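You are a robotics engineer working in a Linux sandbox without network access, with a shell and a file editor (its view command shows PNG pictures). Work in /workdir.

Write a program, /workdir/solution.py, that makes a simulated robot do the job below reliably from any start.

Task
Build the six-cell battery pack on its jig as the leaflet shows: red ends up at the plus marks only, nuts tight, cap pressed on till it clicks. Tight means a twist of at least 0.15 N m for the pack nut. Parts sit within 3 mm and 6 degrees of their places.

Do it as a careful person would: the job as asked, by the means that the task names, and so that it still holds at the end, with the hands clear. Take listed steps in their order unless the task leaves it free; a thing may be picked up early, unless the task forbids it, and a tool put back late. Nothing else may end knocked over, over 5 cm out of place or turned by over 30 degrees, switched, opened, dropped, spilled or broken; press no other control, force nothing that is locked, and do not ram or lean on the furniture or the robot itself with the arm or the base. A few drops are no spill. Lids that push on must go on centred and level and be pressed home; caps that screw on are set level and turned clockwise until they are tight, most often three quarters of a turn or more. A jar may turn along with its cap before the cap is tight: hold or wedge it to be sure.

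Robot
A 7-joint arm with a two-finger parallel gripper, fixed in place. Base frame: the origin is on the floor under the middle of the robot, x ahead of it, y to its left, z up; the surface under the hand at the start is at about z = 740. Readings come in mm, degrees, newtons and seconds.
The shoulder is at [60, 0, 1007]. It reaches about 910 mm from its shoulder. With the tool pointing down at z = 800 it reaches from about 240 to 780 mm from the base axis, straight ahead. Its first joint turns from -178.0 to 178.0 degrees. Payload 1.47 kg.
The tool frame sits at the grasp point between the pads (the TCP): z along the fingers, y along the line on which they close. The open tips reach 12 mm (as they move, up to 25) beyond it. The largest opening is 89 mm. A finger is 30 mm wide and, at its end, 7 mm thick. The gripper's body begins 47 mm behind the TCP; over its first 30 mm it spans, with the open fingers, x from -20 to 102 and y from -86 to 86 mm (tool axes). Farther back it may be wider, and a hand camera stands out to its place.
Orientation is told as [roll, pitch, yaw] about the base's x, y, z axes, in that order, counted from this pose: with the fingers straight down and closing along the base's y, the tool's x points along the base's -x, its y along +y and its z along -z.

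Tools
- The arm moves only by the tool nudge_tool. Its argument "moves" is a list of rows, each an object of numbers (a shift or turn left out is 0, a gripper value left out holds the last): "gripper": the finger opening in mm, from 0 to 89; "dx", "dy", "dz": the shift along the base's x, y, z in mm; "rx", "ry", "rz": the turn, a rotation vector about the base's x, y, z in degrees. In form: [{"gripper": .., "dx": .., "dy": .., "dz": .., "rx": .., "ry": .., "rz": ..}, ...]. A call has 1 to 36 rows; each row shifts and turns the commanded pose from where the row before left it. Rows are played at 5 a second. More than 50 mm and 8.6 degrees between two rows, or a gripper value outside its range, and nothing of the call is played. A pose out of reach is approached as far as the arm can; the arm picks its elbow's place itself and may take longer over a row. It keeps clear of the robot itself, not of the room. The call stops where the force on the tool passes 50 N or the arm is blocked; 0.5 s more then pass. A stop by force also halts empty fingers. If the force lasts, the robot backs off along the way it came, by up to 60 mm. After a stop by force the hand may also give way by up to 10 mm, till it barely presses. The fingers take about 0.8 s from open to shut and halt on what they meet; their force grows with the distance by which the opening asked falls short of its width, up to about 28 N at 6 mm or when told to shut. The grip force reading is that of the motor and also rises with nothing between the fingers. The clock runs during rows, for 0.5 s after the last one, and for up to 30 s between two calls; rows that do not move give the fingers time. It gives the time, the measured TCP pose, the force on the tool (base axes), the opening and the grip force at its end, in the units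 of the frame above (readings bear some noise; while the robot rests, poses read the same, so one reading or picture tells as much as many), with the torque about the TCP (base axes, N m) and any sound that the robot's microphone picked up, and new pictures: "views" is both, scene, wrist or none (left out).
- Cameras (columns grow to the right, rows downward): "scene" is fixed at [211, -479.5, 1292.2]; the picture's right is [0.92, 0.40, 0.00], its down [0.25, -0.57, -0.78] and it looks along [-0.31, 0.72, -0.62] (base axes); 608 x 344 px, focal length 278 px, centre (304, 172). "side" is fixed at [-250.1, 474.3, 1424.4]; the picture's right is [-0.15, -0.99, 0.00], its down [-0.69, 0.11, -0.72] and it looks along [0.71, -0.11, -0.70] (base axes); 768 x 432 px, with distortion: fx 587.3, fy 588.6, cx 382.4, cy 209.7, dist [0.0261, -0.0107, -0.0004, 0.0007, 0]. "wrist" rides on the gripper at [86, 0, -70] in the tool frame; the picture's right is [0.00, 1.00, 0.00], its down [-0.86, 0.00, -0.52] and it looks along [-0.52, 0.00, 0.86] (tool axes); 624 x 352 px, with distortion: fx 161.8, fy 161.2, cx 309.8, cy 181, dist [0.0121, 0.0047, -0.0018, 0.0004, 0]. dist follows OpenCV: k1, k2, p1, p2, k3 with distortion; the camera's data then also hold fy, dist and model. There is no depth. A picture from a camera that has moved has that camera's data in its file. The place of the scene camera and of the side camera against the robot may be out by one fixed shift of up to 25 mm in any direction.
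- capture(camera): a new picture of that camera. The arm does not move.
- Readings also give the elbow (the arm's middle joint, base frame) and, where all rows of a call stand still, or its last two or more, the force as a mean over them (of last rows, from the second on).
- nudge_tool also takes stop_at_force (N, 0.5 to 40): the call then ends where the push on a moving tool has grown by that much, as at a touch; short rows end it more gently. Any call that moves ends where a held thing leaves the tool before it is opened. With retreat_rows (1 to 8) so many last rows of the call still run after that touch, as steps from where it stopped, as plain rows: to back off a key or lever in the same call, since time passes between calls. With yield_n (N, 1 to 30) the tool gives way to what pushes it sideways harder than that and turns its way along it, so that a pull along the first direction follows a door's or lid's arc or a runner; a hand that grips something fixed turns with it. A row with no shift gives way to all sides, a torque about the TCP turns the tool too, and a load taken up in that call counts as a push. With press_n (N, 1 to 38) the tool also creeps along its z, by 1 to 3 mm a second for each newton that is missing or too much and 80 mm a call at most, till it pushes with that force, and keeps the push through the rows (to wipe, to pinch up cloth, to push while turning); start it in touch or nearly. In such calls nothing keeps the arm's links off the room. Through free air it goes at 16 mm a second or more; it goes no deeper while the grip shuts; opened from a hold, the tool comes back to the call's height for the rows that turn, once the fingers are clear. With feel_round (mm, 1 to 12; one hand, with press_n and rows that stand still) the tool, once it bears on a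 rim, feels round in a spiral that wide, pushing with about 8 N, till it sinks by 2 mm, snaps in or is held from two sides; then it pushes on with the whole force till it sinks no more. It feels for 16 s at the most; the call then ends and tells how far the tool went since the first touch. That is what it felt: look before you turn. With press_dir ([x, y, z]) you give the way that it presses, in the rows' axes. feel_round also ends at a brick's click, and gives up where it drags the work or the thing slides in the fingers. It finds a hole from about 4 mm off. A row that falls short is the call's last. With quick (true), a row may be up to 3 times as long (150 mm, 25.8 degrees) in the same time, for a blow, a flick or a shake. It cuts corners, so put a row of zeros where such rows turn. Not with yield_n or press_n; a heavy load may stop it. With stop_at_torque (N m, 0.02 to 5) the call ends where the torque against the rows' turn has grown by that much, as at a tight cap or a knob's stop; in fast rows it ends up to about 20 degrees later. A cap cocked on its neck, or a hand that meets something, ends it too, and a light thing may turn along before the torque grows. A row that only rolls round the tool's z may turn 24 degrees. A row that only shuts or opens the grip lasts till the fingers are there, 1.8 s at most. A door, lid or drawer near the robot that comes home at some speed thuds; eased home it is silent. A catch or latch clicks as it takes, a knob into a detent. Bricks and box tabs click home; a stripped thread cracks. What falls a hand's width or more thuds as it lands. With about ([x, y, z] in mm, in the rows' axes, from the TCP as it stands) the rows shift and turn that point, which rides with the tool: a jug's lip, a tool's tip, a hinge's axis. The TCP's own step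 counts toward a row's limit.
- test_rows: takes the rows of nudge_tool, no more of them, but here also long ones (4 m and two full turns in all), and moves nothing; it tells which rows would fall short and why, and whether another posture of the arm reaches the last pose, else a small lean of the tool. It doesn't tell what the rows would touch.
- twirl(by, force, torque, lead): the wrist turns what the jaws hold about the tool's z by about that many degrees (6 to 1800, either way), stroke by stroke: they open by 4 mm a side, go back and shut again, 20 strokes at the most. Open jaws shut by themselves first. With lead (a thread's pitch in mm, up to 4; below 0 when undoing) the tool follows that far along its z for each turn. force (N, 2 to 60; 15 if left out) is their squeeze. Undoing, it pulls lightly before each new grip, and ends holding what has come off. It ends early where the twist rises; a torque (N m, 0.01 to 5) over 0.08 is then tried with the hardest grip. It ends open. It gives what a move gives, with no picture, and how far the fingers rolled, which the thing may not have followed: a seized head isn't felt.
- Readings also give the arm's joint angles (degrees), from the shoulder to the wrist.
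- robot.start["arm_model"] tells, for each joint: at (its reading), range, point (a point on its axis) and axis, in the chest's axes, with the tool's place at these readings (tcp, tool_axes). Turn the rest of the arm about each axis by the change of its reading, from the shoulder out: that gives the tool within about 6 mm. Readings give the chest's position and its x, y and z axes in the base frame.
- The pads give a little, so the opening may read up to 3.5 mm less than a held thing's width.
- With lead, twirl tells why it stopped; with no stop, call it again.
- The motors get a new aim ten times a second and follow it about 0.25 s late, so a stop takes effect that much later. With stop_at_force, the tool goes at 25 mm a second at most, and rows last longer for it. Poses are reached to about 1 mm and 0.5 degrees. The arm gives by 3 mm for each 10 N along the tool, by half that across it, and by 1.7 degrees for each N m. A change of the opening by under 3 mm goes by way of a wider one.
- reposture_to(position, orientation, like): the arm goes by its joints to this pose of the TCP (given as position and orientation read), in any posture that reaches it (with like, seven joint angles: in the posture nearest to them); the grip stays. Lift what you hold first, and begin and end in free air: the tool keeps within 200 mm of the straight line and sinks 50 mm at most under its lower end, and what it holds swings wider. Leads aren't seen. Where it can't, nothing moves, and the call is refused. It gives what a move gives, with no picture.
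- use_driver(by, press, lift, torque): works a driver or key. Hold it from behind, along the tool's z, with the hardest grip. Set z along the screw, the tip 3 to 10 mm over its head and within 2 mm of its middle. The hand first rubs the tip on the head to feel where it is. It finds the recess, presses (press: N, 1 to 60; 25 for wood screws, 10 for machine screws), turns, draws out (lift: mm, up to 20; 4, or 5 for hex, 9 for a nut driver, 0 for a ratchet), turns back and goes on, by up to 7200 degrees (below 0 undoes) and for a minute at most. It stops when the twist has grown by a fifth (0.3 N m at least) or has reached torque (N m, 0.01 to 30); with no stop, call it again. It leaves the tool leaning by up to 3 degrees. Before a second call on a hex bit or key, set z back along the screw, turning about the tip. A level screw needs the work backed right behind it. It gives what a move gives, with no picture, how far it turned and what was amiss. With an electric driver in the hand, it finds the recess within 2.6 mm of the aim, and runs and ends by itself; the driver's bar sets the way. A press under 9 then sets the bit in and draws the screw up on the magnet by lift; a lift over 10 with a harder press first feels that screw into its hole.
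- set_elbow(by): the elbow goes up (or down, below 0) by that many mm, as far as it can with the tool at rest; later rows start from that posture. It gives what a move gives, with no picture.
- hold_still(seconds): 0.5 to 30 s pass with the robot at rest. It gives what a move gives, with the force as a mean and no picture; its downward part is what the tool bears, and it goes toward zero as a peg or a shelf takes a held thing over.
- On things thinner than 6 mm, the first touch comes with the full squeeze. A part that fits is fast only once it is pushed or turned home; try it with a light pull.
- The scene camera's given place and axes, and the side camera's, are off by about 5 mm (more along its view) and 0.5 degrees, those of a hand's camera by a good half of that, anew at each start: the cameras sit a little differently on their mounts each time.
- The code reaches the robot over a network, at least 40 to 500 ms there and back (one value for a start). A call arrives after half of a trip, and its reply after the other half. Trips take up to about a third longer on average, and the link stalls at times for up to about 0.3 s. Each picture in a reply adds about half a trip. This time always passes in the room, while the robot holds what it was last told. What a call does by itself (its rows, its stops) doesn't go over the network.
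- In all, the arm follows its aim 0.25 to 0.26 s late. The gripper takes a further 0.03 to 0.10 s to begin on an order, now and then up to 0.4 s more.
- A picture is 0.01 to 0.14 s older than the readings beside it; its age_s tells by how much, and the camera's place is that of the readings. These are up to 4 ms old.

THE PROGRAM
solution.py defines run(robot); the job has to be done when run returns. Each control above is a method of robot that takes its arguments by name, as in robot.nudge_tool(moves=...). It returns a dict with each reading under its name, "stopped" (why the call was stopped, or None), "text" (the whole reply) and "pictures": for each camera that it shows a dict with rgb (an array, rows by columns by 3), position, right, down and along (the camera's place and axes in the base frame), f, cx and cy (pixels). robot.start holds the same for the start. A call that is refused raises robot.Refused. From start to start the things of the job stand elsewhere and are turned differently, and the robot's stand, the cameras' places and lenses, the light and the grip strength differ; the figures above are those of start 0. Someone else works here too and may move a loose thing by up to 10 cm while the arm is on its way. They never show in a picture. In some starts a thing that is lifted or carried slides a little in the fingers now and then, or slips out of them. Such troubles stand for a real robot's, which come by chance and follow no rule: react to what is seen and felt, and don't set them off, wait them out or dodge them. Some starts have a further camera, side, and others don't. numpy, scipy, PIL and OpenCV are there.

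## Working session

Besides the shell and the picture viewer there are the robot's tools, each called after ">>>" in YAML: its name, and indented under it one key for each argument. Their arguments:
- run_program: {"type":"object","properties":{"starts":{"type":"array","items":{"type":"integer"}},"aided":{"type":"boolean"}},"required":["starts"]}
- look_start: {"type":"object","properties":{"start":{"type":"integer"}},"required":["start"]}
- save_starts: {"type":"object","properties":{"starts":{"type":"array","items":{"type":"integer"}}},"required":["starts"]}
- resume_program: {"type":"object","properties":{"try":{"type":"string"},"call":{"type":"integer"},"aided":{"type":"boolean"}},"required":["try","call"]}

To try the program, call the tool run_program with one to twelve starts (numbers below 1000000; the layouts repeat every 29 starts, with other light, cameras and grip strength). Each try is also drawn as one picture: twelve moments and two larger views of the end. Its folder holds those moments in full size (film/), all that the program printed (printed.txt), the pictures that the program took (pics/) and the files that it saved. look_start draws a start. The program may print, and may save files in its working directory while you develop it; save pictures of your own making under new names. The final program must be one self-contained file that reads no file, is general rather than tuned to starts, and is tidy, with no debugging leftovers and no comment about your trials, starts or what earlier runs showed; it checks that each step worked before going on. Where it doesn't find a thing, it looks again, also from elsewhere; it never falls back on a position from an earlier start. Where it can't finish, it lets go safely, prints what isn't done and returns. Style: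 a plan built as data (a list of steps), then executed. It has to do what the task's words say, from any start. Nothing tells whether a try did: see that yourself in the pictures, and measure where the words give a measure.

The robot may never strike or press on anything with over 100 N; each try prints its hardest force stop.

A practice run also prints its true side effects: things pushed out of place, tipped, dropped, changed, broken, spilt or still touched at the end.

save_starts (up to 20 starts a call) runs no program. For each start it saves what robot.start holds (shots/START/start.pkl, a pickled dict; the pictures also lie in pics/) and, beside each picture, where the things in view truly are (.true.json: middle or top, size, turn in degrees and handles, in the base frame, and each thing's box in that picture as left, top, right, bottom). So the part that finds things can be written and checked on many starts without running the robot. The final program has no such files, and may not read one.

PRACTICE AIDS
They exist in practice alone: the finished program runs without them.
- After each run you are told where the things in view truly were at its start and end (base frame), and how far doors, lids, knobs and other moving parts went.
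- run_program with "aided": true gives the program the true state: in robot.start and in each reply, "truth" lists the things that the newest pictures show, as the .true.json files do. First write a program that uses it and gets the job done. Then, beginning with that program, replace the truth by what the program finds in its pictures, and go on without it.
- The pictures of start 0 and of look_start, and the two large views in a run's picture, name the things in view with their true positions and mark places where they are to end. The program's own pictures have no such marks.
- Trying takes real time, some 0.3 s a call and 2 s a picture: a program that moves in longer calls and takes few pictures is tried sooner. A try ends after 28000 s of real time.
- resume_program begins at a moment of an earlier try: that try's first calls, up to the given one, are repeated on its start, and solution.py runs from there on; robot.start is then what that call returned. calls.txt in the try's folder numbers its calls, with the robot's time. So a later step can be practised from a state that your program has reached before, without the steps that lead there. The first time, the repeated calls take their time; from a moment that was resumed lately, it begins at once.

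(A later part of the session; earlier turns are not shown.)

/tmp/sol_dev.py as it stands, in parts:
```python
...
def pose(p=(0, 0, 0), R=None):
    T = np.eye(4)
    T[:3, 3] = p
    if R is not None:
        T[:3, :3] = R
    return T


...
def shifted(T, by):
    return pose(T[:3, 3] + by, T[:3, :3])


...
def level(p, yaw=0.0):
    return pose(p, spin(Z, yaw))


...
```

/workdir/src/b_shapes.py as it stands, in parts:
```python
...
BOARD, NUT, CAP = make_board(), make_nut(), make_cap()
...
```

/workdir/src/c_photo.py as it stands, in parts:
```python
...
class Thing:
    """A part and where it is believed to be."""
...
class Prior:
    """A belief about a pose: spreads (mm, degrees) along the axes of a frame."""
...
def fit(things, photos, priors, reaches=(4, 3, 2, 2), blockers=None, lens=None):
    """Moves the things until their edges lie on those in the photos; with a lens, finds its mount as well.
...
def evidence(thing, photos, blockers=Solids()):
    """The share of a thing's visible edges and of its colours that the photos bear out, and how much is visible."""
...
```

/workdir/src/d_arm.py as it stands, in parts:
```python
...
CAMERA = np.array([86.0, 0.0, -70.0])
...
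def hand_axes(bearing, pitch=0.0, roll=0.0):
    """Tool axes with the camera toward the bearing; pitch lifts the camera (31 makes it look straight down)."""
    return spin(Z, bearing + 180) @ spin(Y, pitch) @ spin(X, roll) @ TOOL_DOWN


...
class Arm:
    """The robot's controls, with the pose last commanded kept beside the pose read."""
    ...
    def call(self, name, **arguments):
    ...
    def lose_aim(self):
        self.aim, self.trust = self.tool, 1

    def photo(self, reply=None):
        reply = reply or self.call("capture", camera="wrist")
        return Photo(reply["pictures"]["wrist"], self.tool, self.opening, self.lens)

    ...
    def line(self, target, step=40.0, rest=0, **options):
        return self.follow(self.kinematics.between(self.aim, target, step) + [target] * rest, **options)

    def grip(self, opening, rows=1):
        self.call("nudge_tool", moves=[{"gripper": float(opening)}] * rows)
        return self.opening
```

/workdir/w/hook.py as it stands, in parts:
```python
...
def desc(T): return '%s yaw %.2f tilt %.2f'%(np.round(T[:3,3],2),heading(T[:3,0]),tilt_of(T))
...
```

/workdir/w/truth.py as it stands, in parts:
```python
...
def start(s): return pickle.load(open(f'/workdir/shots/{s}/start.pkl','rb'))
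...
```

```bash
cd /workdir; cat w/mk.sh w/hook.py w/e4.py w/load.py w/dev.py w/view.py w/truth.py; cat runs/007_start0/printed.txt | head -150
```

```text
#!/bin/bash
cat /workdir/src/*.py /workdir/w/hook.py /workdir/w/$1 > /workdir/solution.py


import pickle as _pickle
class Spy:
    """dev only: logs every call"""
    def __init__(s,robot):
        s._r=robot; s.start=robot.start; s.Refused=robot.Refused; s.log=[('start',robot.start)]; s.tag=''; s.verbose=False
    def __getattr__(s,name):
        f=getattr(s._r,name)
        def g(**k):
            r=f(**k); r['_call']=(name,{a:b for a,b in k.items() if a!='moves'},len(k.get('moves',[]))); s.log.append((s.tag,r))
            if s.verbose and 'position' in r:
                std=('time_s','position','orientation','force','wrist_torque','gripper_width','grasp_force','joint angles','stopped','text','pictures','elbow','chest position','chest axes','truth','arm_model','_call','mean force',"joints allow a turn about the tool's z of")
                print('#%d'%(len(s.log)-1),s.tag,name[:5],r['time_s'],r['position'],r['orientation'],'F',r.get('mean force',r['force']),'T',r['wrist_torque'],'w',r['gripper_width'],r['grasp_force'],(r['stopped'] or '')[:70],{a:b for a,b in r.items() if a not in std} or '')
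            return r
        return g
    def save(s): _pickle.dump(s.log,open('log.pkl','wb'))
def desc(T): return '%s yaw %.2f tilt %.2f'%(np.round(T[:3,3],2),heading(T[:3,0]),tilt_of(T))
def run(robot):
    spy=Spy(robot)
    try: experiment(spy)
    finally: spy.save()
def experiment(spy):
    arm=Arm(spy); K=arm.kinematics
    def look(c,b,pitch=30):
        R=hand_axes(b,pitch); arm.line(pose(np.array(c,float)-R@CAMERA,R),rest=1); return arm.photo()
    T=pose((340,380,1000),hand_axes(135,0)); q,sp=K.solve(T); print(np.round(q),sp)
    r=arm.call('reposture_to',position=[340,380,1000],orientation=[0,0,-45],like=q[0].tolist()); print(r['text']); arm.aim=T
    P=[look((300,420,1010),135),look((280,400,930),135,15),look((330,330,920),135,35),look((380,400,1010),45,10),look((400,360,1010),-45),look((380,330,930),-45,15),look((330,420,940),-45,35),look((250,500,950),-45,35)]
    print(arm.reading['joint angles'],np.round(K.solve(arm.aim)[0]))
    jig=Thing(JIG,level((342.7,399.6,740),-45)); holder=Thing(HOLDER,level((413,462,740),134)); spacer=Thing(SPACER,level((254,302,755),-47)); board=Thing(BOARD,level((209,259,755),-47))
    cells=[Thing(CELL,level(p)) for p in((341,594,775),(231,642,775),(173,461,780))]+[Thing(CELL,pose(p,spin(X,180))) for p in ((136,498,780),(209,498,780),(246,535,780))]
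    nuts=[Thing(NUT,level((545,406,740)))]; cap=Thing(CAP,level((425,131,740),-177))
    th=[jig,holder,spacer,board]+cells+nuts
    print(fit(th,P,[Prior(t.T,(5,5,2),(.2,.2,3)) for t in th],(6,5,4,3,2,2,2),lens=arm.lens)[-7:].round(3),arm.lens.mount[:3,3],rotvec(arm.lens.mount[:3,:3]))
    for t in th: print(t.shape.name,desc(t.T),np.round(evidence(t,P),2))
    spy.verbose=True
    def up(z=900): arm.line(pose(np.r_[arm.aim[:2,3],z],arm.aim[:3,:3]))
    def over(T,z=900,**k): up(z); arm.line(pose(np.r_[T[:2,3],z],T[:3,:3]),**k)
    def inhand(t,G,target=None):
        ph=arm.photo(); t.T=ph.tool@inverse(G); T0=t.T
        fit([t],[ph],[Prior(T0,(2,.5,2),(1,3,1),ph.tool[:3,:3])],(5,4,3,2,2))
        print('inhand',t.shape.name,np.round(ph.tool[:3,:3].T@(t.T[:3,3]-T0[:3,3]),2),np.round(ph.tool[:3,:3].T@rotvec(t.T[:3,:3]@T0[:3,:3].T),2),np.round(evidence(t,[ph]),2))
        return inverse(t.T)@ph.tool
    def pick(t,G,w):
        T=t.T@G; spy.tag='pick '+t.shape.name; spy.verbose=False
        over(T,grip=w); arm.line(shifted(T,25*Z)); arm.line(T,step=5,stop_at_force=4); G=inverse(t.T)@arm.tool; spy.verbose=True; arm.grip(0,2); spy.verbose=False
        arm.line(shifted(T,25*Z),step=8); up(); return inhand(t,G)
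    def put(t,G,goal,entry,w):
        spy.tag='put '+t.shape.name
        over(goal@G); arm.line(shifted(goal@G,(entry+8)*Z)); G=inhand(t,G); T=goal@G; print('target',np.round(T[:3,3],1)); spy.verbose=True
        arm.line(shifted(T,(entry+3)*Z),step=2)
        arm.line(shifted(T,-3*Z),step=2,stop_at_force=6); print('  err',np.round(arm.tool[:3,3]-T[:3,3],1))
        if arm.tool[2,3]-T[2,3]>3:
            arm.photo()
            arm.follow([arm.aim]*3,press_n=10,feel_round=3,press_dir=[0,0,-1]); arm.lose_aim(); print('  err',np.round(arm.tool[:3,3]-T[:3,3],1))
        arm.photo(); arm.grip(w); spy.verbose=False; up(); t.T=goal; ph=arm.photo()
        fit([t],[ph],[Prior(goal,2,1)],(4,3,2,2)); print('placed',desc(inverse(jig.T)@t.T),np.round(evidence(t,[ph]),2))
    G=pose((0,0,10+25),hand_axes(0,12))
    G=pick(holder,G,50); put(holder,G,jig.T@pose((0,0,8)),12,45)
    for c,sl in zip(cells,(0,2,4,1,3,5)):
        flip=c.T[2,2]<0; F=pose(R=spin(X,180)) if flip else np.eye(4)
        c.T=level(c.T[:3,3],-45)@F
        G=pick(c,inverse(F)@pose((0,0,35),hand_axes(0,0)),40); put(c,G,jig.T@pose((SLOTS[sl],0,8+3+35))@F,23,30)
    print('CALLS',len(spy.log)-1)
    G=pick(spacer,pose((0,0,25),hand_axes(0,0)),48); put(spacer,G,jig.T@pose((0,0,8+60)),27,45)
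    print('CALLS',len(spy.log)-1)
    G=pick(board,pose((0,0,25+5),hand_axes(0,0)),25); put(board,G,jig.T@pose((0,0,8+73)),14,25)
    spy.call=None; arm.call('capture',camera='side')
import glob,sys,pickle,cv2,numpy as np
def source(upto='z'):
    return ''.join(open(f).read() for f in sorted(glob.glob('/workdir/src/*.py')) if f.split('/')[-1][0]<=upto)
open('/tmp/sol_dev.py','w').write(source()); sys.path.insert(0,'/tmp'); sys.path.insert(0,'/workdir/w')
from sol_dev import *
from sheet import sheet
from load import *
from scipy.spatial.transform import Rotation as Rot
R0=np.diag([-1.,1.,-1.])
def tool_of(r): return pose(r['position'],Rot.from_euler('xyz',r['orientation'],degrees=True).as_matrix()@R0)
def photos_of(run,lens=None):
    lens=lens or Lens(); out=[]; last=None
    for t,r in pickle.load(open(run+'/log.pkl','rb')):
        if not r: continue
        if 'position' in r: last=r
        if 'wrist' in r.get('pictures',{}):
            p=Photo(r['pictures']['wrist'],tool_of(last),last['gripper_width'],lens); p.tag=t; p.reply=r; out.append(p)
    return out,lens
PAL=np.array([[255,0,0],[255,128,0],[255,255,0],[0,200,0],[0,0,255],[0,0,0],[220,220,220],[160,150,110],[110,140,160],[255,0,255]],np.uint8)
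def draw(photo,things,sc=2,crop=None,blockers=Solids(),hand=False,labels=False,gamma=0.75):
    im=PAL[photo.labels] if labels else (255*(photo.rgb/255.)**gamma).astype(np.uint8)
    im=cv2.resize(im[:,:,::-1],None,fx=sc,fy=sc,interpolation=cv2.INTER_NEAREST if labels else cv2.INTER_CUBIC)
    if hand:
        cs,_=cv2.findContours(cv2.resize(photo.hand.astype(np.uint8),None,fx=sc,fy=sc,interpolation=0),cv2.RETR_LIST,cv2.CHAIN_APPROX_NONE); cv2.drawContours(im,cs,-1,(255,0,255),1)
    for t in things:
        rows=t.shape.outline(apply(inverse(t.T),photo.eye)); px,seen=photo.shows(apply(t.T,rows[:,:3]),t.solids+blockers)
        for u,v in px[seen]:
            cv2.circle(im,(int(((u+.5)*sc-.5)*16),int(((v+.5)*sc-.5)*16)),14,(0,255,0),-1,cv2.LINE_AA,4)
    if crop is not None:
        if len(crop)==2:
            u,v=photo.project(np.array(crop[0],float))[0]; h=crop[1]
            return cv2.getRectSubPix(im,(int(2*h*sc),int(2*h*sc)),(float(np.clip(u,0,623)*sc),float(np.clip(v,0,351)*sc)))
        im=im[int(crop[1]*sc):int(crop[3]*sc),int(crop[0]*sc):int(crop[2]*sc)].copy()
    return im
def desc(T): return '%s yaw %.2f tilt %.2f'%(np.round(T[:3,3],2),heading(T[:3,0]),tilt_of(T))
import sys,pickle,cv2,numpy as np
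sys.path.insert(0,'/workdir/w')
from sheet import sheet
def pics(run,cam='wrist'):
    L=pickle.load(open(run+'/log.pkl','rb'))
    return [(t,r,r['pictures'][cam]) for t,r in L if r and cam in r.get('pictures',{})]
if __name__=='__main__':
    P=pics(sys.argv[1],sys.argv[2]); idx=eval(sys.argv[3]); sc=float(sys.argv[5])
    idx=[i for i in idx if i<len(P)]
    crop=eval(sys.argv[6]) if len(sys.argv)>6 else None
    ims=[P[i][2]['rgb'][:,:,::-1] for i in idx]
    if crop: ims=[m[crop[1]:crop[3],crop[0]:crop[2]] for m in ims]
    sheet([np.ascontiguousarray(m) for m in ims],int(sys.argv[4]),'/workdir/w/a.png',sc,['%d %s'%(i,P[i][0]) for i in idx]); print(len(P))
import json,glob,pickle,numpy as np,os
def truth(s):
    T={}
    for f in glob.glob(f'/workdir/shots/{s}/pics/*.true.json'):
        for t in json.load(open(f))['things']:
            T[(t['name'],tuple(t['centre']))]=t
    return list(T.values())
def start(s): return pickle.load(open(f'/workdir/shots/{s}/start.pkl','rb'))
if __name__=='__main__':
  for s in range(29):
    d=start(s)
    print('==',s,d['position'],d['orientation'],d['joint angles'],list(d['pictures']),d['chest position'])
    for t in sorted(truth(s),key=lambda t:t['name']):
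        if any(k in t['name'] for k in('motor','propel')):continue
        print('   ',t['name'],[int(x) for x in t['centre']],int(t['yaw']),t['tilt'],'r=%d'%np.hypot(*t['centre'][:2]),end=';')
    print()
[[ 54.  -1.   0. 112.  -0.  68. -81.]] [73.77932398]
time_s: 2.1
position: [340.0, 380.4, 999.9]
orientation: [-0.3, -0.1, -44.9]
force: [-1.0, -0.4, 0.0]
wrist_torque: [0.02, -0.01, 0.02]
gripper_width: 88.7
grasp_force: 0.1
joint angles: [54.8, -0.4, -1.1, 111.9, -0.1, 68.8, -81.4]
elbow: [90.3, 38.5, 1299.9]
chest position: [0.1, 0.0, 1006.9]
chest axes: [[1.0, 0.0001, 0.0], [-0.0001, 1.0, 0.0], [0.0, 0.0, 1.0]]
[72.5, 41.2, 14.8, 81.8, -35.5, 85.1, 142.6] [[ 83.  40.   0.  83. -27.  82. 138.]]
[0.066 0.067 0.132 0.    0.    0.    0.014] [-0.03060172  0.65262781  5.14570357] [-0.10080897 -0.16049517  0.02589924]
jig [342.94 399.09 739.42] yaw -45.01 tilt 0.17 [8.30000e-01 9.90000e-01 1.41686e+03]
holder [413.19 461.32 740.21] yaw 133.66 tilt 0.08 [8.60000e-01 1.00000e+00 1.34915e+03]
spacer [253.61 301.23 755.02] yaw -46.63 tilt 0.05 [9.00000e-01 1.00000e+00 1.32395e+03]
board [208.43 258.55 755.12] yaw -46.67 tilt 0.15 [8.90000e-01 9.00000e-01 1.33959e+03]
cell [341.04 593.45 775.05] yaw -0.14 tilt 0.05 [  0.87   0.96 189.22]
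cell [231.79 639.14 770.03] yaw -0.14 tilt 0.11 [  0.7    0.68 137.77]
cell [172.16 460.63 779.78] yaw 0.01 tilt 0.04 [  0.78   0.76 166.49]
cell [135.31 497.63 779.12] yaw 0.05 tilt 179.99 [  0.7    0.86 139.33]
cell [209.04 497.5  779.12] yaw -0.03 tilt 179.99 [  0.63   0.81 178.7 ]
cell [245.88 534.36 779.16] yaw -0.11 tilt 179.98 [  0.72   0.79 177.57]
nut [550.58 406.82 728.82] yaw 0.32 tilt 0.02 [  0.32   0.79 203.1 ]
#22 pick holder nudge 38.2 [416.1, 462.9, 773.5] [0.0, 12.0, -46.4] F [-0.22, -0.1, -0.21] T [-0.07, -0.07, 0.02] w 30.1 27.9  
inhand holder [0.05 2.55 1.38] [0.12 0.58 0.1 ] [  0.67   0.84 144.77]
inhand holder [ 1.15  1.14 -0.39] [-0.08 -0.51  0.05] [  0.74   0.99 145.84]
target [341.8 401.2 781.1]
#30 put holder nudge 52.1 [346.1, 402.4, 794.3] [0.1, 12.2, 135.2] F [0.1, 0.6, -1.1] T [-0.01, -0.03, 0.03] w 30.1 27.7  
#31 put holder nudge 53.5 [345.7, 403.2, 793.5] [0.0, 12.1, 135.2] F [-1.0, -0.2, 1.0] T [0.14, 0.12, 0.03] w 30.1 28.0 stopped in row 3: the force on the tool changed by as much as was aske {'stopped in row 3': "the force on the tool changed by as much as was asked; the commanded pose now lies on the row's line, as far along as the tool got"}
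  err [ 3.9  2.  12.4]
#33 put holder nudge 60.2 [343.5, 401.6, 788.2] [0.0, 16.6, 136.3] F [-0.19, 0.02, 6.48] T [0.0, -0.05, -0.02] w 30.1 27.5 stopped in row 3: it sank and bears again, or is held from two sides;  {'the tool went since the first touch': [-1.5, -2.1, -5.4], 'stopped in row 3': 'it sank and bears again, or is held from two sides; the commanded pose is now the measured one'}
  err [1.7 0.4 7.1]
#35 put holder nudge 61.8 [343.5, 401.5, 788.1] [0.0, 16.6, 136.4] F [-0.01, -0.2, 0.15] T [0.0, -0.02, 0.04] w 45.3 0.0  
placed [ 2.16  0.92 12.2 ] yaw 1.17 tilt 2.06 [  0.7    0.87 178.51]
#42 pick cell nudge 70.9 [340.8, 592.9, 809.8] [0.0, 0.1, 135.0] F [0.22, 0.17, 0.06] T [0.02, 0.02, 0.0] w 20.6 28.0  
inhand cell [-0.76  0.57 -0.32] [ 0.51 -1.32  0.01] [ 0.81  0.99 30.21]
inhand cell [ 2.17  0.66 -0.42] [0.37 1.07 0.  ] [ 0.71  0.94 30.55]
target [300.5 443.4 818.9]
#50 put cell nudge 81.3 [301.0, 444.1, 845.6] [1.1, 0.4, 135.0] F [0.3, -0.4, 1.3] T [-0.03, 0.06, -0.01] w 20.6 27.6  
#51 put cell nudge 84.7 [300.6, 443.6, 825.6] [1.1, 0.6, 135.0] F [0.4, 0.5, 0.0] T [-0.05, -0.05, 0.01] w 20.6 28.3 stopped in row 13: the force on the tool changed by as much as was ask {'stopped in row 13': "the force on the tool changed by as much as was asked; the commanded pose now lies on the row's line, as far along as the tool got"}
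  err [0.1 0.2 6.7]
#53 put cell nudge 97.2 [300.1, 438.5, 821.8] [-2.4, -1.5, 135.2] F [0.87, -0.8, 7.03] T [-0.05, 0.02, 0.0] w 20.6 27.5 stopped in row 3: it sank and bears again, or is held from two sides;  {'the tool went since the first touch': [-0.7, -5.2, -2.8], 'stopped in row 3': 'it sank and bears again, or is held from two sides; the commanded pose is now the measured one'}
  err [-0.4 -4.9  2.9]
#55 put cell nudge 98.8 [300.0, 438.5, 821.7] [-2.4, -1.5, 135.2] F [0.23, -0.07, 0.17] T [-0.01, 0.01, 0.0] w 29.7 0.1  
placed [-60.61  -0.48  46.35] yaw 0.00 tilt 0.51 [ 0.67  0.89 52.53]
#62 pick cell nudge 108.1 [231.6, 638.5, 803.8] [0.1, 0.1, 135.1] F [-0.04, -0.05, -0.22] T [0.0, 0.02, 0.04] w 20.8 28.3  
inhand cell [0.3  0.93 0.68] [-0.66 -2.16 -0.02] [ 0.49  0.73 33.84]
inhand cell [1.14 0.61 0.7 ] [ 0.22 -0.82  0.01] [ 0.51  0.7  32.35]
target [332.8 410.4 820.5]
#70 put cell nudge 117.7 [332.2, 410.5, 844.7] [-0.5, 3.1, 134.8] F [-0.4, 0.0, -0.6] T [-0.02, 0.0, -0.02] w 20.8 28.1  
#71 put cell nudge 119.9 [332.5, 410.8, 838.8] [-0.5, 3.1, 134.8] F [-0.4, -1.0, 0.5] T [0.01, 0.02, 0.0] w 20.8 27.7 stopped in row 7: the force on the tool changed by as much as was aske {'stopped in row 7': "the force on the tool changed by as much as was asked; the commanded pose now lies on the row's line, as far along as the tool got"}
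  err [-0.3  0.4 18.3]
#73 put cell nudge 125.6 [334.4, 407.4, 816.4] [-0.6, 2.6, 135.1] F [-0.69, -0.55, 5.01] T [-0.02, 0.02, -0.02] w 20.8 27.8 stopped in row 3: it sank and bears again, or is held from two sides;  {'the tool went since the first touch': [1.7, -3.3, -22.1], 'stopped in row 3': 'it sank and bears again, or is held from two sides; the commanded pose is now the measured one'}
  err [ 1.6 -3.  -4.1]
#75 put cell nudge 127.6 [334.5, 407.5, 816.4] [-0.6, 2.6, 135.1] F [0.0, -0.24, -0.05] T [0.01, -0.01, -0.02] w 29.6 0.0  
placed [-12.84   0.33  46.12] yaw 0.00 tilt 0.76 [ 0.5   0.93 50.27]
#82 pick cell nudge 136.7 [172.5, 459.7, 815.0] [0.1, 0.0, 134.9] F [-0.09, 0.16, 0.1] T [0.01, -0.01, 0.0] w 20.9 28.5  
inhand cell [-0.62  0.32 -0.49] [ 0.74 -0.87  0.01] [ 0.84  0.99 32.41]
inhand cell [0.02 1.13 0.53] [-0.18  0.71  0.  ] [ 0.59  0.94 31.57]
target [370.  373.6 820.4]
#90 put cell nudge 145.8 [370.8, 373.6, 846.7] [1.0, 0.2, 135.0] F [0.3, -0.6, -1.3] T [0.02, 0.0, 0.0] w 20.9 27.8  
#91 put cell nudge 149.7 [370.1, 373.6, 822.0] [1.0, 0.2, 134.9] F [-0.9, 0.9, 1.3] T [0.04, 0.04, -0.02] w 20.9 28.3 stopped in row 15: the force on the tool changed by as much as was ask {'stopped in row 15': "the force on the tool changed by as much as was asked; the commanded pose now lies on the row's line, as far along as the tool got"}
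  err [ 0.1 -0.   1.6]
#93 put cell nudge 151.2 [370.1, 373.7, 822.0] [1.0, 0.2, 134.9] F [-0.1, 0.02, -0.06] T [-0.02, -0.01, 0.0] w 29.9 0.1  
placed [35.64  0.42 45.69] yaw 0.00 tilt 0.51 [ 0.44  0.93 50.97]
#100 pick cell nudge 160.7 [135.7, 497.3, 814.5] [0.1, 0.0, 134.9] F [-0.07, 0.02, 0.03] T [0.03, 0.04, -0.03] w 21.1 28.2  
inhand cell [-1.6   0.27 -0.95] [ 0.55  1.   -0.01] [ 0.76  0.99 33.74]
inhand cell [0.88 0.2  1.67] [ 0.8  -0.28 -0.03] [ 0.42  0.68 34.68]
target [319.7 424.4 821.1]
#108 put cell nudge 169.4 [320.8, 423.5, 846.3] [1.7, -0.7, 135.0] F [-0.3, 0.4, -0.5] T [0.03, 0.0, 0.01] w 21.1 27.5  
#109 put cell nudge 173.3 [319.5, 424.4, 821.6] [1.5, -0.9, 135.0] F [-0.3, 0.9, 0.4] T [0.05, -0.01, 0.02] w 21.1 27.7 stopped in row 15: the force on the tool changed by as much as was ask {'stopped in row 15': "the force on the tool changed by as much as was asked; the commanded pose now lies on the row's line, as far along as the tool got"}
  err [-0.2 -0.   0.5]
#111 put cell nudge 174.9 [320.0, 423.3, 821.5] [1.5, -0.9, 135.0] F [0.14, -0.15, 0.07] T [-0.01, 0.02, 0.0] w 29.7 0.2  
placed [-36.78   0.26  45.54] yaw -0.00 tilt 179.85 [ 0.26  0.52 52.97]
#118 pick cell nudge 183.7 [208.6, 497.0, 814.7] [-0.1, -0.1, 135.0] F [0.38, 0.08, -0.08] T [-0.02, -0.02, 0.03] w 20.9 27.8  
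inhand cell [-0.89  0.73 -0.56] [ 0.61  1.38 -0.01] [ 0.75  0.99 34.13]
inhand cell [ 0.86  0.57 -0.65] [-0.47  1.12  0.02] [ 0.39  0.76 33.2 ]
target [353.  390.2 819.6]
#126 put cell nudge 192.5 [352.5, 389.6, 845.9] [0.4, -2.5, 135.0] F [0.6, 0.4, -1.5] T [0.03, 0.01, -0.01] w 20.9 27.9  
#127 put cell nudge 196.5 [353.3, 389.8, 821.7] [0.3, -2.5, 135.1] F [-0.6, 0.6, 0.1] T [-0.02, -0.05, 0.01] w 20.9 27.6 stopped in row 15: the force on the tool changed by as much as was ask {'stopped in row 15': "the force on the tool changed by as much as was asked; the commanded pose now lies on the row's line, as far along as the tool got"}
  err [ 0.3 -0.4  2.1]
#129 put cell nudge 198.2 [353.3, 389.7, 821.7] [0.3, -2.5, 135.1] F [-0.35, 0.11, 0.08] T [0.01, 0.04, 0.02] w 29.8 0.1  
placed [11.06  1.2  45.77] yaw 0.00 tilt 179.77 [ 0.35  0.57 53.91]
#136 pick cell nudge 208.7 [246.0, 534.1, 814.0] [-0.2, -0.1, 134.8] F [0.24, 0.0, 0.24] T [-0.01, 0.0, -0.03] w 20.9 27.8  
inhand cell [-0.73  0.05  0.11] [-0.13  1.18  0.  ] [ 0.76  0.99 33.14]
inhand cell [ 0.79  0.56 -0.09] [ 0.06  0.87 -0.  ] [ 0.62  0.8  34.04]
target [386.7 356.1 819.9]
#144 put cell nudge 218.1 [386.5, 355.8, 845.2] [0.1, -2.4, 134.5] F [0.1, -0.2, -0.4] T [0.03, 0.02, 0.02] w 20.9 28.0  
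#145 put cell nudge 222.1 [386.9, 355.7, 821.3] [0.0, -2.2, 134.5] F [0.2, -1.0, 0.4] T [-0.1, -0.06, -0.01] w 20.9 27.8 stopped in row 15: the force on the tool changed by as much as was ask {'stopped in row 15': "the force on the tool changed by as much as was asked; the commanded pose now lies on the row's line, as far along as the tool got"}
  err [ 0.2 -0.4  1.4]
#147 put cell nudge 223.7 [387.0, 355.7, 821.3] [0.1, -2.2, 134.5] F [-0.14, -0.23, -0.12] T [-0.01, 0.03, 0.0] w 29.7 0.1  
placed [59.01  0.53 45.88] yaw 0.00 tilt 179.28 [ 0.39  0.66 53.73]
CALLS 149
#154 pick spacer nudge 232.5 [254.3, 300.9, 779.6] [0.0, -0.1, 133.3] F [-0.01, 0.0, 0.09] T [-0.03, -0.03, 0.01] w 29.9 28.0  
inhand spacer [-0.14 -0.03 -0.2 ] [-0.04  0.1   0.17] [  0.83   0.99 178.  ]
inhand spacer [-0.08  0.15  0.03] [ 0.01  0.01 -0.07] [  0.83   0.99 178.7 ]
target [344.1 398.9 831.7]
#162 put spacer nudge 241.5 [344.3, 398.7, 861.0] [-0.1, -0.5, 134.8] F [0.2, -0.4, 0.3] T [-0.01, 0.02, 0.0] w 29.9 28.0  
#163 put spacer nudge 244.3 [344.3, 399.2, 847.6] [-0.2, -0.1, 134.8] F [0.0, -0.6, 0.6] T [-0.01, -0.02, 0.0] w 29.9 27.7 stopped in row 10: the force on the tool changed by as much as was ask {'stopped in row 10': "the force on the tool changed by as much as was asked; the commanded pose now lies on the row's line, as far along as the tool got"}
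  err [ 0.2  0.3 15.9]
#165 put spacer nudge 250.5 [342.7, 399.1, 834.6] [-0.4, -0.2, 135.1] F [-0.63, -0.85, 6.46] T [0.08, 0.06, -0.01] w 29.9 27.9 stopped in row 3: it sank and bears again, or is held from two sides;  {'the tool went since the first touch': [-1.9, -0.4, -13.0], 'stopped in row 3': 'it sank and bears again, or is held from two sides; the commanded pose is now the measured one'}
  err [-1.4  0.2  2.9]
#167 put spacer nudge 252.1 [342.8, 399.1, 834.5] [-0.4, -0.2, 135.2] F [0.04, -0.16, 0.25] T [0.02, -0.02, -0.02] w 44.6 0.1  
placed [-1.05 -0.63 68.11] yaw 0.34 tilt 1.09 [  0.53   0.99 197.6 ]
CALLS 169
#174 pick board nudge 261.1 [207.9, 258.8, 785.0] [0.3, -0.1, 133.4] F [0.0, 0.08, 0.14] T [0.02, -0.01, 0.01] w 7.9 28.3  
inhand board [-0.12  0.86 -0.84] [0.25 0.07 0.13] [  0.87   0.73 100.54]
inhand board [-0.49  0.27  0.93] [ 0.14 -0.08 -0.14] [  0.88   0.92 100.05]
target [343.5 399.9 850.3]
#182 put board nudge 271.6 [344.2, 400.2, 867.6] [0.8, -0.1, 135.1] F [-0.3, 0.2, -0.5] T [-0.02, 0.01, -0.04] w 7.9 27.4  
#183 put board nudge 273.2 [344.0, 400.0, 864.3] [0.9, -0.1, 135.1] F [-0.6, -0.3, -0.1] T [-0.04, 0.03, -0.06] w 7.9 28.0 stopped in row 4: the force on the tool changed by as much as was aske {'stopped in row 4': "the force on the tool changed by as much as was asked; the commanded pose now lies on the row's line, as far along as the tool got"}
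  err [ 0.5  0.1 14. ]
#185 put board nudge 277.2 [343.7, 399.0, 853.0] [0.4, -0.2, 135.1] F [-1.93, -0.13, 5.57] T [0.03, 0.02, -0.01] w 7.9 27.8 stopped in row 3: it sank and bears again, or is held from two sides;  {'the tool went since the first touch': [-0.7, -1.3, -11.6], 'stopped in row 3': 'it sank and bears again, or is held from two sides; the commanded pose is now the measured one'}
  err [ 0.2 -0.9  2.7]
#187 put board nudge 279.2 [343.9, 399.2, 853.0] [0.4, -0.2, 135.1] F [-0.29, 0.15, 0.11] T [0.01, -0.03, 0.04] w 24.9 0.0  
placed [ 0.75 -0.19 84.15] yaw 0.02 tilt 0.29 [  0.89   0.94 181.44]
```

```bash
cd /workdir; head -c 1500 runs/007_start0/calls.txt; echo; ls runs/007_start0 runs/007_start0/film; cat > w/lg.py <<'E'
import sys,pickle,numpy as np
L=pickle.load(open(sys.argv[1]+'/log.pkl','rb'))
for i in eval(sys.argv[2]):
    if i>=len(L): break
    t,r=L[i]
    if 'position' in r: print(i,t,r.get('_call'),r['time_s'],r['position'],r['orientation'],r.get('mean force',r['force']),r['gripper_width'],[round(j) for j in r['joint angles']],(r.get('stopped') or '')[:60])
    else: print(i,t,r.get('_call'))
E
python3 w/lg.py runs/007_start0 "range(0,36)"
```

```text
1 2.1 s reposture_to
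2 3.9 s nudge_tool
3 4.2 s capture
4 5.9 s nudge_tool
5 6.2 s capture
6 7.9 s nudge_tool
7 8.2 s capture
8 12.7 s nudge_tool
9 13.0 s capture
10 17.5 s nudge_tool
11 17.8 s capture
12 19.3 s nudge_tool
13 19.6 s capture
14 21.5 s nudge_tool
15 21.7 s capture
16 23.5 s nudge_tool
17 23.8 s capture
18 26.3 s nudge_tool
19 33.4 s nudge_tool
20 34.8 s nudge_tool
21 36.6 s nudge_tool
22 38.2 s nudge_tool
23 39.9 s nudge_tool
24 41.3 s nudge_tool
25 41.6 s capture
26 42.7 s nudge_tool
27 48.9 s nudge_tool
28 50.3 s nudge_tool
29 50.5 s capture
30 52.1 s nudge_tool
31 53.5 s nudge_tool
32 53.8 s capture
33 60.2 s nudge_tool
34 60.5 s capture
35 61.8 s nudge_tool
36 63.2 s nudge_tool
37 63.5 s capture
38 64.6 s nudge_tool
39 66.4 s nudge_tool
40 67.6 s nudge_tool
41 69.3 s nudge_tool
42 70.9 s nudge_tool
43 72.5 s nudge_tool
44 73.8 s nudge_tool
45 74.1 s capture
46 75.2 s nudge_tool
47 77.5 s nudge_tool
48 79.5 s nudge_tool
49 79.7 s capture
50 81.3 s nudge_tool
51 84.7 s nudge_tool
52 84.9 s capture
53 97.2 s nudge_tool
54 97.5 s capture
55 98.8 s nudge_tool
56 100.0 s nudge_tool
57 100.3 s capture
58 101.4 s nudge_tool
59 103.6 s nudge_tool
60 104.7 s nudge_tool
61 106.5 s nudge_tool
62 108.1 s nudge_tool
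63 109.8 s nudge_tool
64 111.1 s nudge_tool
65 111.4 s capture
66 112.5 s nudge_tool
67 114.7 s nudge_tool
68 115.9 s nudge_tool
69 116.2 s capture
70 117.7 s nudge_tool
71 119.9 s nudge_tool
72 120.2 s capture
73 125.6 s nudge_tool
74 125.9 s capture
75 127.
runs/007_start0:
calls.txt
film
film.png
log.pkl
pics
printed.txt
solution.py

runs/007_start0/film:
00_0s.png
01_18s.png
02_40s.png
03_66s.png
04_85s.png
05_110s.png
06_126s.png
07_150s.png
08_177s.png
09_209s.png
10_250s.png
11_281s.png
0 start None 0.0 [444.0, 130.5, 1006.3] [0.0, 0.0, 0.0] [-0.4, 0.2, -1.3] 88.7 [94, -34, -61, 123, -30, 77, -135] 
1  ('reposture_to', {'position': [340, 380, 1000], 'orientation': [0, 0, -45], 'like': [53.63731308089547, -0.6809851476125076, 0.0, 112.22067602403754, -0.001639338116157903, 68.45893664805111, -81.3643197206539]}, 0) 2.1 [340.0, 380.4, 999.9] [-0.3, -0.1, -44.9] [-1.0, -0.4, 0.0] 88.7 [55, 0, -1, 112, 0, 69, -81] 
2  ('nudge_tool', {}, 5) 3.9 [328.0, 392.8, 905.1] [-0.1, 30.1, -45.1] [-0.2, -0.4, 0.4] 88.7 [48, 6, -5, 123, 37, 58, -114] 
3  ('capture', {'camera': 'wrist'}, 0)
4  ('nudge_tool', {}, 4) 5.9 [325.5, 354.1, 839.4] [-0.1, 15.0, -44.9] [-1.1, 0.0, 0.3] 88.7 [51, 6, -4, 133, 23, 42, -105] 
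5  ('capture', {'camera': 'wrist'}, 0)
6  ('nudge_tool', {}, 4) 7.9 [351.3, 309.1, 813.3] [-0.2, 34.9, -45.1] [-0.3, 0.0, -0.1] 88.7 [38, 13, -6, 131, 45, 55, -136] 
7  ('capture', {'camera': 'wrist'}, 0)
8  ('nudge_tool', {}, 18) 12.7 [329.8, 349.9, 925.7] [0.0, 10.0, -134.9] [-0.7, 0.5, -0.3] 88.7 [45, -9, 7, 137, 0, 42, 8] 
9  ('capture', {'camera': 'wrist'}, 0)
10  ('nudge_tool', {}, 18) 17.5 [373.6, 388.9, 905.1] [-0.1, 30.1, 135.2] [-0.6, 0.6, 1.0] 88.7 [52, 16, 12, 109, -34, 69, 125] 
11  ('capture', {'camera': 'wrist'}, 0)
12  ('nudge_tool', {}, 3) 19.3 [336.0, 376.9, 840.1] [-0.2, 15.2, 134.7] [0.1, -0.4, 0.1] 88.7 [46, 13, 13, 124, -23, 50, 121] 
13  ('capture', {'camera': 'wrist'}, 0)
14  ('nudge_tool', {}, 4) 21.5 [309.9, 442.5, 832.7] [-0.1, 35.0, 135.0] [-0.8, -0.6, -0.2] 88.7 [62, 30, 13, 102, -38, 73, 139] 
15  ('capture', {'camera': 'wrist'}, 0)
16  ('nudge_tool', {}, 4) 23.5 [231.0, 523.9, 842.8] [0.0, 35.0, 135.0] [0.7, -0.9, -0.3] 88.7 [72, 41, 15, 82, -36, 85, 143] 
17  ('capture', {'camera': 'wrist'}, 0)
18 pick holder ('nudge_tool', {}, 2) 26.3 [231.2, 521.7, 898.7] [-0.1, 34.9, 135.1] [0.1, -0.1, -0.5] 88.7 [73, 37, 15, 80, -34, 91, 139] 
19 pick holder ('nudge_tool', {}, 31) 33.4 [415.6, 462.1, 898.3] [0.1, 12.1, -46.4] [1.3, 0.2, -0.4] 50.4 [8, 34, 50, 97, -16, 59, -73] 
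20 pick holder ('nudge_tool', {}, 3) 34.8 [417.2, 461.7, 797.5] [0.1, 12.1, -46.4] [0.5, -0.3, 0.7] 50.4 [12, 43, 44, 101, -22, 47, -72] 
21 pick holder ('nudge_tool', {'stop_at_force': 4}, 5) 36.6 [416.1, 462.9, 773.2] [0.0, 12.0, -46.3] [0.7, -0.6, -0.1] 50.4 [13, 45, 42, 101, -24, 44, -71] 
22 pick holder ('nudge_tool', {}, 2) 38.2 [416.1, 462.9, 773.5] [0.0, 12.0, -46.4] [-0.22, -0.1, -0.21] 30.1 [13, 45, 42, 101, -24, 44, -71] 
23 pick holder ('nudge_tool', {}, 4) 39.9 [415.8, 462.9, 798.0] [0.0, 12.0, -46.4] [0.5, 1.1, -0.3] 30.1 [12, 43, 44, 101, -22, 47, -72] 
24 pick holder ('nudge_tool', {}, 3) 41.3 [416.1, 461.8, 896.9] [0.0, 12.0, -46.4] [-0.1, -0.1, -1.1] 30.1 [8, 34, 50, 97, -16, 59, -74] 
25 pick holder ('capture', {'camera': 'wrist'}, 0)
26 put holder ('nudge_tool', {}, 1) 42.7 [416.1, 461.7, 896.5] [0.0, 12.0, -46.4] [0.06, 0.12, -1.66] 30.1 [8, 34, 50, 97, -16, 58, -74] 
27 put holder ('nudge_tool', {}, 27) 48.9 [345.5, 400.5, 898.7] [0.3, 11.3, 135.3] [0.6, -0.1, -1.3] 30.1 [39, 11, 21, 115, -18, 59, 114] 
28 put holder ('nudge_tool', {}, 3) 50.3 [345.6, 401.6, 801.1] [0.3, 11.5, 135.3] [0.3, 0.8, -1.7] 30.1 [41, 21, 18, 119, -25, 46, 121] 
29 put holder ('capture', {'camera': 'wrist'}, 0)
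30 put holder ('nudge_tool', {}, 3) 52.1 [346.1, 402.4, 794.3] [0.1, 12.2, 135.2] [0.1, 0.6, -1.1] 30.1 [42, 22, 17, 119, -26, 45, 123] 
31 put holder ('nudge_tool', {'stop_at_force': 6}, 9) 53.5 [345.7, 403.2, 793.5] [0.0, 12.1, 135.2] [-1.0, -0.2, 1.0] 30.1 [42, 23, 17, 119, -26, 45, 123] stopped in row 3: the force on the tool changed by as much a
32 put holder ('capture', {'camera': 'wrist'}, 0)
33 put holder ('nudge_tool', {'press_n': 10, 'feel_round': 3, 'press_dir': [0, 0, -1]}, 3) 60.2 [343.5, 401.6, 788.2] [0.0, 16.6, 136.3] [-0.19, 0.02, 6.48] 30.1 [45, 24, 16, 118, -31, 47, 127] stopped in row 3: it sank and bears again, or is held from t
34 put holder ('capture', {'camera': 'wrist'}, 0)
35 put holder ('nudge_tool', {}, 1) 61.8 [343.5, 401.5, 788.1] [0.0, 16.6, 136.4] [-0.01, -0.2, 0.15] 45.3 [45, 24, 16, 118, -31, 47, 127] 
```

```bash
cd /workdir/w; cat > m9.py <<'E'
from dev import *
L=pickle.load(open('../runs/007_start0/log.pkl','rb'))
looks=[((300,420,1010),135,30),((280,400,930),135,15),((330,330,920),135,35),((380,400,1010),45,10),((400,360,1010),-45,30),((380,330,930),-45,15),((330,420,940),-45,35),((250,500,950),-45,35)]
for i,(c,b,p) in enumerate(looks):
    R=hand_axes(b,p); print(np.round(np.array(L[2+2*i][1]['position'])-(np.array(c)-R@CAMERA),1))
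print(L[19][1]['text']); print(L[18][1]['text'])
E
python3 m9.py
```

```text
[ 0.1  0.7 -1.3]
[-0.4  0.  -0.7]
[-0.1  0.5 -0. ]
[ 1.1  1.2 -0.4]
[ 1.5  1.  -1.3]
[ 1.9  1.  -0. ]
[ 1.3  1.1 -0.6]
[ 2.4  2.5 -0.5]
time_s: 33.4
position: [415.6, 462.1, 898.3]
orientation: [0.1, 12.1, -46.4]
force: [1.3, 0.2, -0.4]
wrist_torque: [0.03, 0.02, -0.04]
gripper_width: 50.4
grasp_force: 0.1
joint angles: [7.6, 34.2, 50.2, 96.8, -16.0, 58.7, -73.3]
elbow: [243.5, 67.3, 1230.3]
joints allow a turn about the tool's z of: [270.0, -120.0]
chest position: [0.1, -0.1, 1006.9]
chest axes: [[1.0, 0.0, 0.0], [0.0, 1.0, 0.0], [0.0, 0.0, 1.0]]
time_s: 26.3
position: [231.2, 521.7, 898.7]
orientation: [-0.1, 34.9, 135.1]
force: [0.1, -0.1, -0.5]
wrist_torque: [-0.01, 0.0, 0.01]
gripper_width: 88.7
grasp_force: 0.2
joint angles: [72.7, 36.9, 15.0, 79.6, -34.2, 90.6, 139.4]
elbow: [111.0, 211.8, 1212.9]
joints allow a turn about the tool's z of: [40.0, -330.0]
chest position: [0.1, -0.1, 1006.9]
chest axes: [[1.0, 0.0, 0.0], [0.0, 1.0, 0.0], [0.0, 0.0, 1.0]]
```

```bash
cd /workdir/w; python3 lg.py ../runs/007_start0 "range(183,195)"; cat > e5.py <<'E'
def experiment(spy):
    import pickle
    st=pickle.load(open('/workdir/shots/0/start.pkl','rb'))
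    spy.start=dict(st,**{k:v for k,v in spy.start.items() if k!='pictures'})
    arm=Arm(spy); K=arm.kinematics
    arm.lens.mount=pose((-0.03,0.65,5.15),Rotation.from_rotvec((-0.10,-0.16,0.026),degrees=True).as_matrix())
    spy.verbose=True
    for d in (0.04,-0.04,0.14,-0.14):
        for k in range(3): arm.call('nudge_tool',moves=[dict(dx=d,rz=d)]*36)
    for d in (7.5,-7.5,7.5,-7.5):
        arm.call('nudge_tool',moves=[dict(rz=d)]*24)
    arm.lose_aim()
    def look(p,b,pitch,dist):
        R=hand_axes(b,pitch); along=R@np.array([-.52,0,.86]); c=np.array(p,float)-dist*along
        arm.line(pose(c-R@CAMERA,R),rest=1); return arm.photo()
    spy.tag='nut'
    def up(z=900): arm.line(pose(np.r_[arm.aim[:2,3],z],arm.aim[:3,:3]))
    def over(T,z=900,**k): up(z); arm.line(pose(np.r_[T[:2,3],z],T[:3,:3]),**k)
    over(pose((545,406,900),hand_axes(-45)),grip=50)
    P=[]
    for b,pitch,z in((-45,0,830),(-45,0,790),(45,0,790),(135,0,790),(135,20,800)):
        arm.line(pose((545,406,z),hand_axes(b,pitch)),rest=1); P.append(arm.photo())
    nut=Thing(NUT,level((545,406,740)))
    fit([nut],P,[Prior(nut.T,(5,5,.3),.2)],(6,5,4,3,2,2)); print(desc(nut.T),evidence(nut,P))
    T=pose(nut.T[:3,3]+Z*28,hand_axes(135)); arm.line(shifted(T,15*Z)); arm.line(T,step=3,stop_at_force=4); arm.photo(); arm.grip(0,2); arm.photo(); up(); arm.photo()
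    jig=level((342.94,399.09,740),-45); S=jig@pose((82,0,8+87))
    T=pose(S[:3,3]+Z*28,hand_axes(135)); over(T); arm.line(shifted(T,10*Z),rest=1); arm.photo()
    print('T',T[:3,3])
    arm.line(shifted(T,-12*Z),step=1,stop_at_force=3); arm.photo()
    print(len(spy.log)-1)
E
./mk.sh e5.py
```

```text
183 put board ('nudge_tool', {'stop_at_force': 6}, 10) 273.2 [344.0, 400.0, 864.3] [0.9, -0.1, 135.1] [-0.6, -0.3, -0.1] 7.9 [31, 13, 24, 120, -7, 49, 104] stopped in row 4: the force on the tool changed by as much a
184 put board ('capture', {'camera': 'wrist'}, 0)
185 put board ('nudge_tool', {'press_n': 10, 'feel_round': 3, 'press_dir': [0, 0, -1]}, 3) 277.2 [343.7, 399.0, 853.0] [0.4, -0.2, 135.1] [-1.93, -0.13, 5.57] 7.9 [31, 14, 24, 121, -7, 47, 105] stopped in row 3: it sank and bears again, or is held from t
186 put board ('capture', {'camera': 'wrist'}, 0)
187 put board ('nudge_tool', {}, 1) 279.2 [343.9, 399.2, 853.0] [0.4, -0.2, 135.1] [-0.29, 0.15, 0.11] 24.9 [31, 14, 24, 121, -7, 47, 105] 
188 put board ('nudge_tool', {}, 2) 280.4 [342.5, 399.9, 898.7] [0.4, -0.2, 135.1] [-0.3, -0.2, 0.0] 24.9 [31, 9, 25, 118, -4, 54, 103] 
189 put board ('capture', {'camera': 'wrist'}, 0)
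190 put board ('capture', {'camera': 'side'}, 0)
```

>>> resume_program:
  try: "007_start0"
  call: 189

```text
start 0: the program ran to its end; ended at 431 s after 41 calls; force stops 0; side effects: pack nut is still touched; picture: runs/008_start0/film.png
truly, at the start (base frame, mm): cell holder middle [413.0, 462.0, 783.0], turned 134.0 degrees; battery cell middle [136.0, 498.0, 780.0], turned -45.0 degrees; battery cell middle [173.0, 461.0, 780.0], turned -45.0 degrees; battery cell middle [231.0, 642.0, 775.0], turned -150.0 degrees; battery cell middle [209.0, 498.0, 780.0], turned -45.0 degrees; battery cell middle [341.0, 594.0, 775.0], turned 63.0 degrees; battery cell middle [246.0, 535.0, 780.0], turned -45.0 degrees; cell spacer middle [254.0, 302.0, 760.0], turned -47.0 degrees; contact board middle [209.0, 259.0, 763.0], turned -47.0 degrees; pack nut middle [423.0, 276.0, 747.0], turned -124.0 degrees; pack nut middle [545.0, 406.0, 746.0], turned -143.0 degrees; connector cap middle [425.0, 131.0, 748.0], turned -177.0 degrees; red motor arm middle [493.0, 44.0, 770.0], turned -45.0 degrees; yellow motor arm middle [539.0, 90.0, 770.0], turned -45.0 degrees; nut board middle [454.0, 253.0, 747.0], turned -45.0 degrees; yellow propeller middle [593.0, 143.0, 750.0], turned -47.0 degrees
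truly, at the end (base frame, mm): cell holder middle [343.0, 399.0, 792.0], turned -45.0 degrees; battery cell middle [317.0, 424.0, 787.0], turned -45.0 degrees; battery cell middle [368.0, 373.0, 787.0], turned -45.0 degrees; battery cell middle [335.0, 407.0, 787.0], turned -149.0 degrees; battery cell middle [351.0, 391.0, 787.0], turned -45.0 degrees; battery cell middle [300.0, 441.0, 787.0], turned 62.0 degrees; battery cell middle [385.0, 356.0, 787.0], turned -45.0 degrees; cell spacer middle [343.0, 399.0, 815.0], turned -45.0 degrees; contact board middle [344.0, 399.0, 831.0], turned -45.0 degrees; pack nut middle [423.0, 276.0, 747.0], turned -124.0 degrees; pack nut middle [401.0, 341.0, 836.0], turned -142.0 degrees; connector cap middle [425.0, 131.0, 748.0], turned -177.0 degrees; nut board middle [454.0, 253.0, 747.0], turned -45.0 degrees; pack parts board middle [231.0, 280.0, 747.0], turned -47.0 degrees; cell stand middle [191.0, 516.0, 750.0], turned -45.0 degrees; yellow propeller middle [593.0, 143.0, 750.0], turned -47.0 degrees
7, 1.3] T [0.0, -0.01, 0.01] w 24.6 0.1  
#14  nudge 387.5 [343.4, 399.4, 899.7] [0.3, -0.3, 134.9] F [0.6, -0.1, 0.8] T [0.0, -0.03, 0.0] w 24.6 0.1  
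#15  nudge 393.1 [343.6, 399.2, 899.9] [0.5, -0.2, -44.8] F [0.1, 0.2, -0.3] T [0.03, -0.02, 0.0] w 24.6 0.1  
#16  nudge 398.7 [343.7, 399.3, 899.6] [0.3, -0.3, 135.1] F [0.3, -0.2, 1.1] T [0.03, -0.01, 0.02] w 24.6 0.1  
#17 nut nudge 399.7 [343.6, 399.3, 899.6] [0.3, -0.3, 135.3] F [0.0, -0.2, 0.3] T [-0.02, 0.02, 0.04] w 24.6 0.1  
#18 nut nudge 401.8 [544.6, 405.5, 901.4] [0.3, 0.2, 135.3] F [0.2, 0.3, 0.7] T [-0.02, 0.0, 0.0] w 50.1 0.1  
#19 nut nudge 403.2 [546.0, 406.6, 829.3] [0.3, 0.3, 135.3] F [0.7, 0.3, 0.0] T [0.01, 0.0, 0.0] w 50.1 0.1  
#21 nut nudge 404.9 [546.9, 405.2, 790.2] [0.2, 0.3, 135.2] F [-0.5, -0.3, 0.0] T [0.03, 0.0, 0.0] w 50.1 0.1  
#23 nut nudge 408.7 [544.6, 407.1, 790.2] [0.3, 0.2, -135.0] F [0.4, -0.2, -0.5] T [0.0, -0.01, -0.01] w 50.1 0.0  
#25 nut nudge 412.5 [544.7, 406.2, 789.9] [-0.1, 0.2, -44.8] F [-0.4, -0.9, 0.8] T [-0.01, 0.0, 0.01] w 50.1 0.2  
#27 nut nudge 414.5 [544.8, 405.6, 799.8] [0.0, 20.1, -44.8] F [0.4, 1.0, 0.0] T [-0.01, -0.02, 0.08] w 50.1 0.0  
[544.65 405.44 739.91] yaw 0.00 tilt 0.04 (np.float64(0.8625090546696443), np.float64(0.7962962962962963), np.float64(266.72475028328944))
#29 nut nudge 416.4 [544.8, 404.8, 784.0] [0.3, -0.1, -44.9] F [-0.2, 0.8, -0.2] T [0.02, -0.03, 0.0] w 50.1 0.0  
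#30 nut nudge 418.2 [544.6, 405.4, 768.6] [0.2, 0.0, -45.0] F [0.5, 0.0, 0.4] T [0.0, 0.0, -0.02] w 50.1 0.0  
#32 nut nudge 420.2 [544.6, 405.5, 768.8] [0.2, 0.0, -45.0] F [0.19, -0.05, 0.13] T [0.03, 0.01, 0.01] w 23.9 27.7  
#34 nut nudge 422.2 [542.1, 405.4, 898.6] [0.1, 0.0, -44.9] F [0.6, -0.2, -0.4] T [-0.03, -0.04, 0.01] w 23.9 27.5  
#36 nut nudge 423.6 [542.5, 405.6, 898.7] [0.2, 0.0, -45.0] F [0.03, 0.13, 0.04] T [0.0, 0.02, 0.02] w 23.9 28.2  
#37 nut nudge 425.3 [400.1, 341.4, 898.1] [0.2, 0.0, -45.0] F [-0.4, -0.4, -0.6] T [-0.04, 0.0, -0.02] w 23.9 28.2  
#38 nut nudge 426.5 [399.3, 341.5, 871.4] [0.2, 0.0, -45.0] F [-0.3, -0.4, 0.2] T [0.0, 0.0, 0.03] w 23.9 28.0  
T [400.92275606 341.10724394 863.        ]
#40 nut nudge 430.9 [400.9, 340.8, 858.2] [0.3, 0.1, -45.0] F [1.4, 0.1, -1.0] T [0.02, -0.02, -0.02] w 23.7 27.6 stopped in row 16: the force on the tool changed by as much as was ask {'stopped in row 16': "the force on the tool changed by as much as was asked; the commanded pose now lies on the row's line, as far along as the tool got"}
41
```

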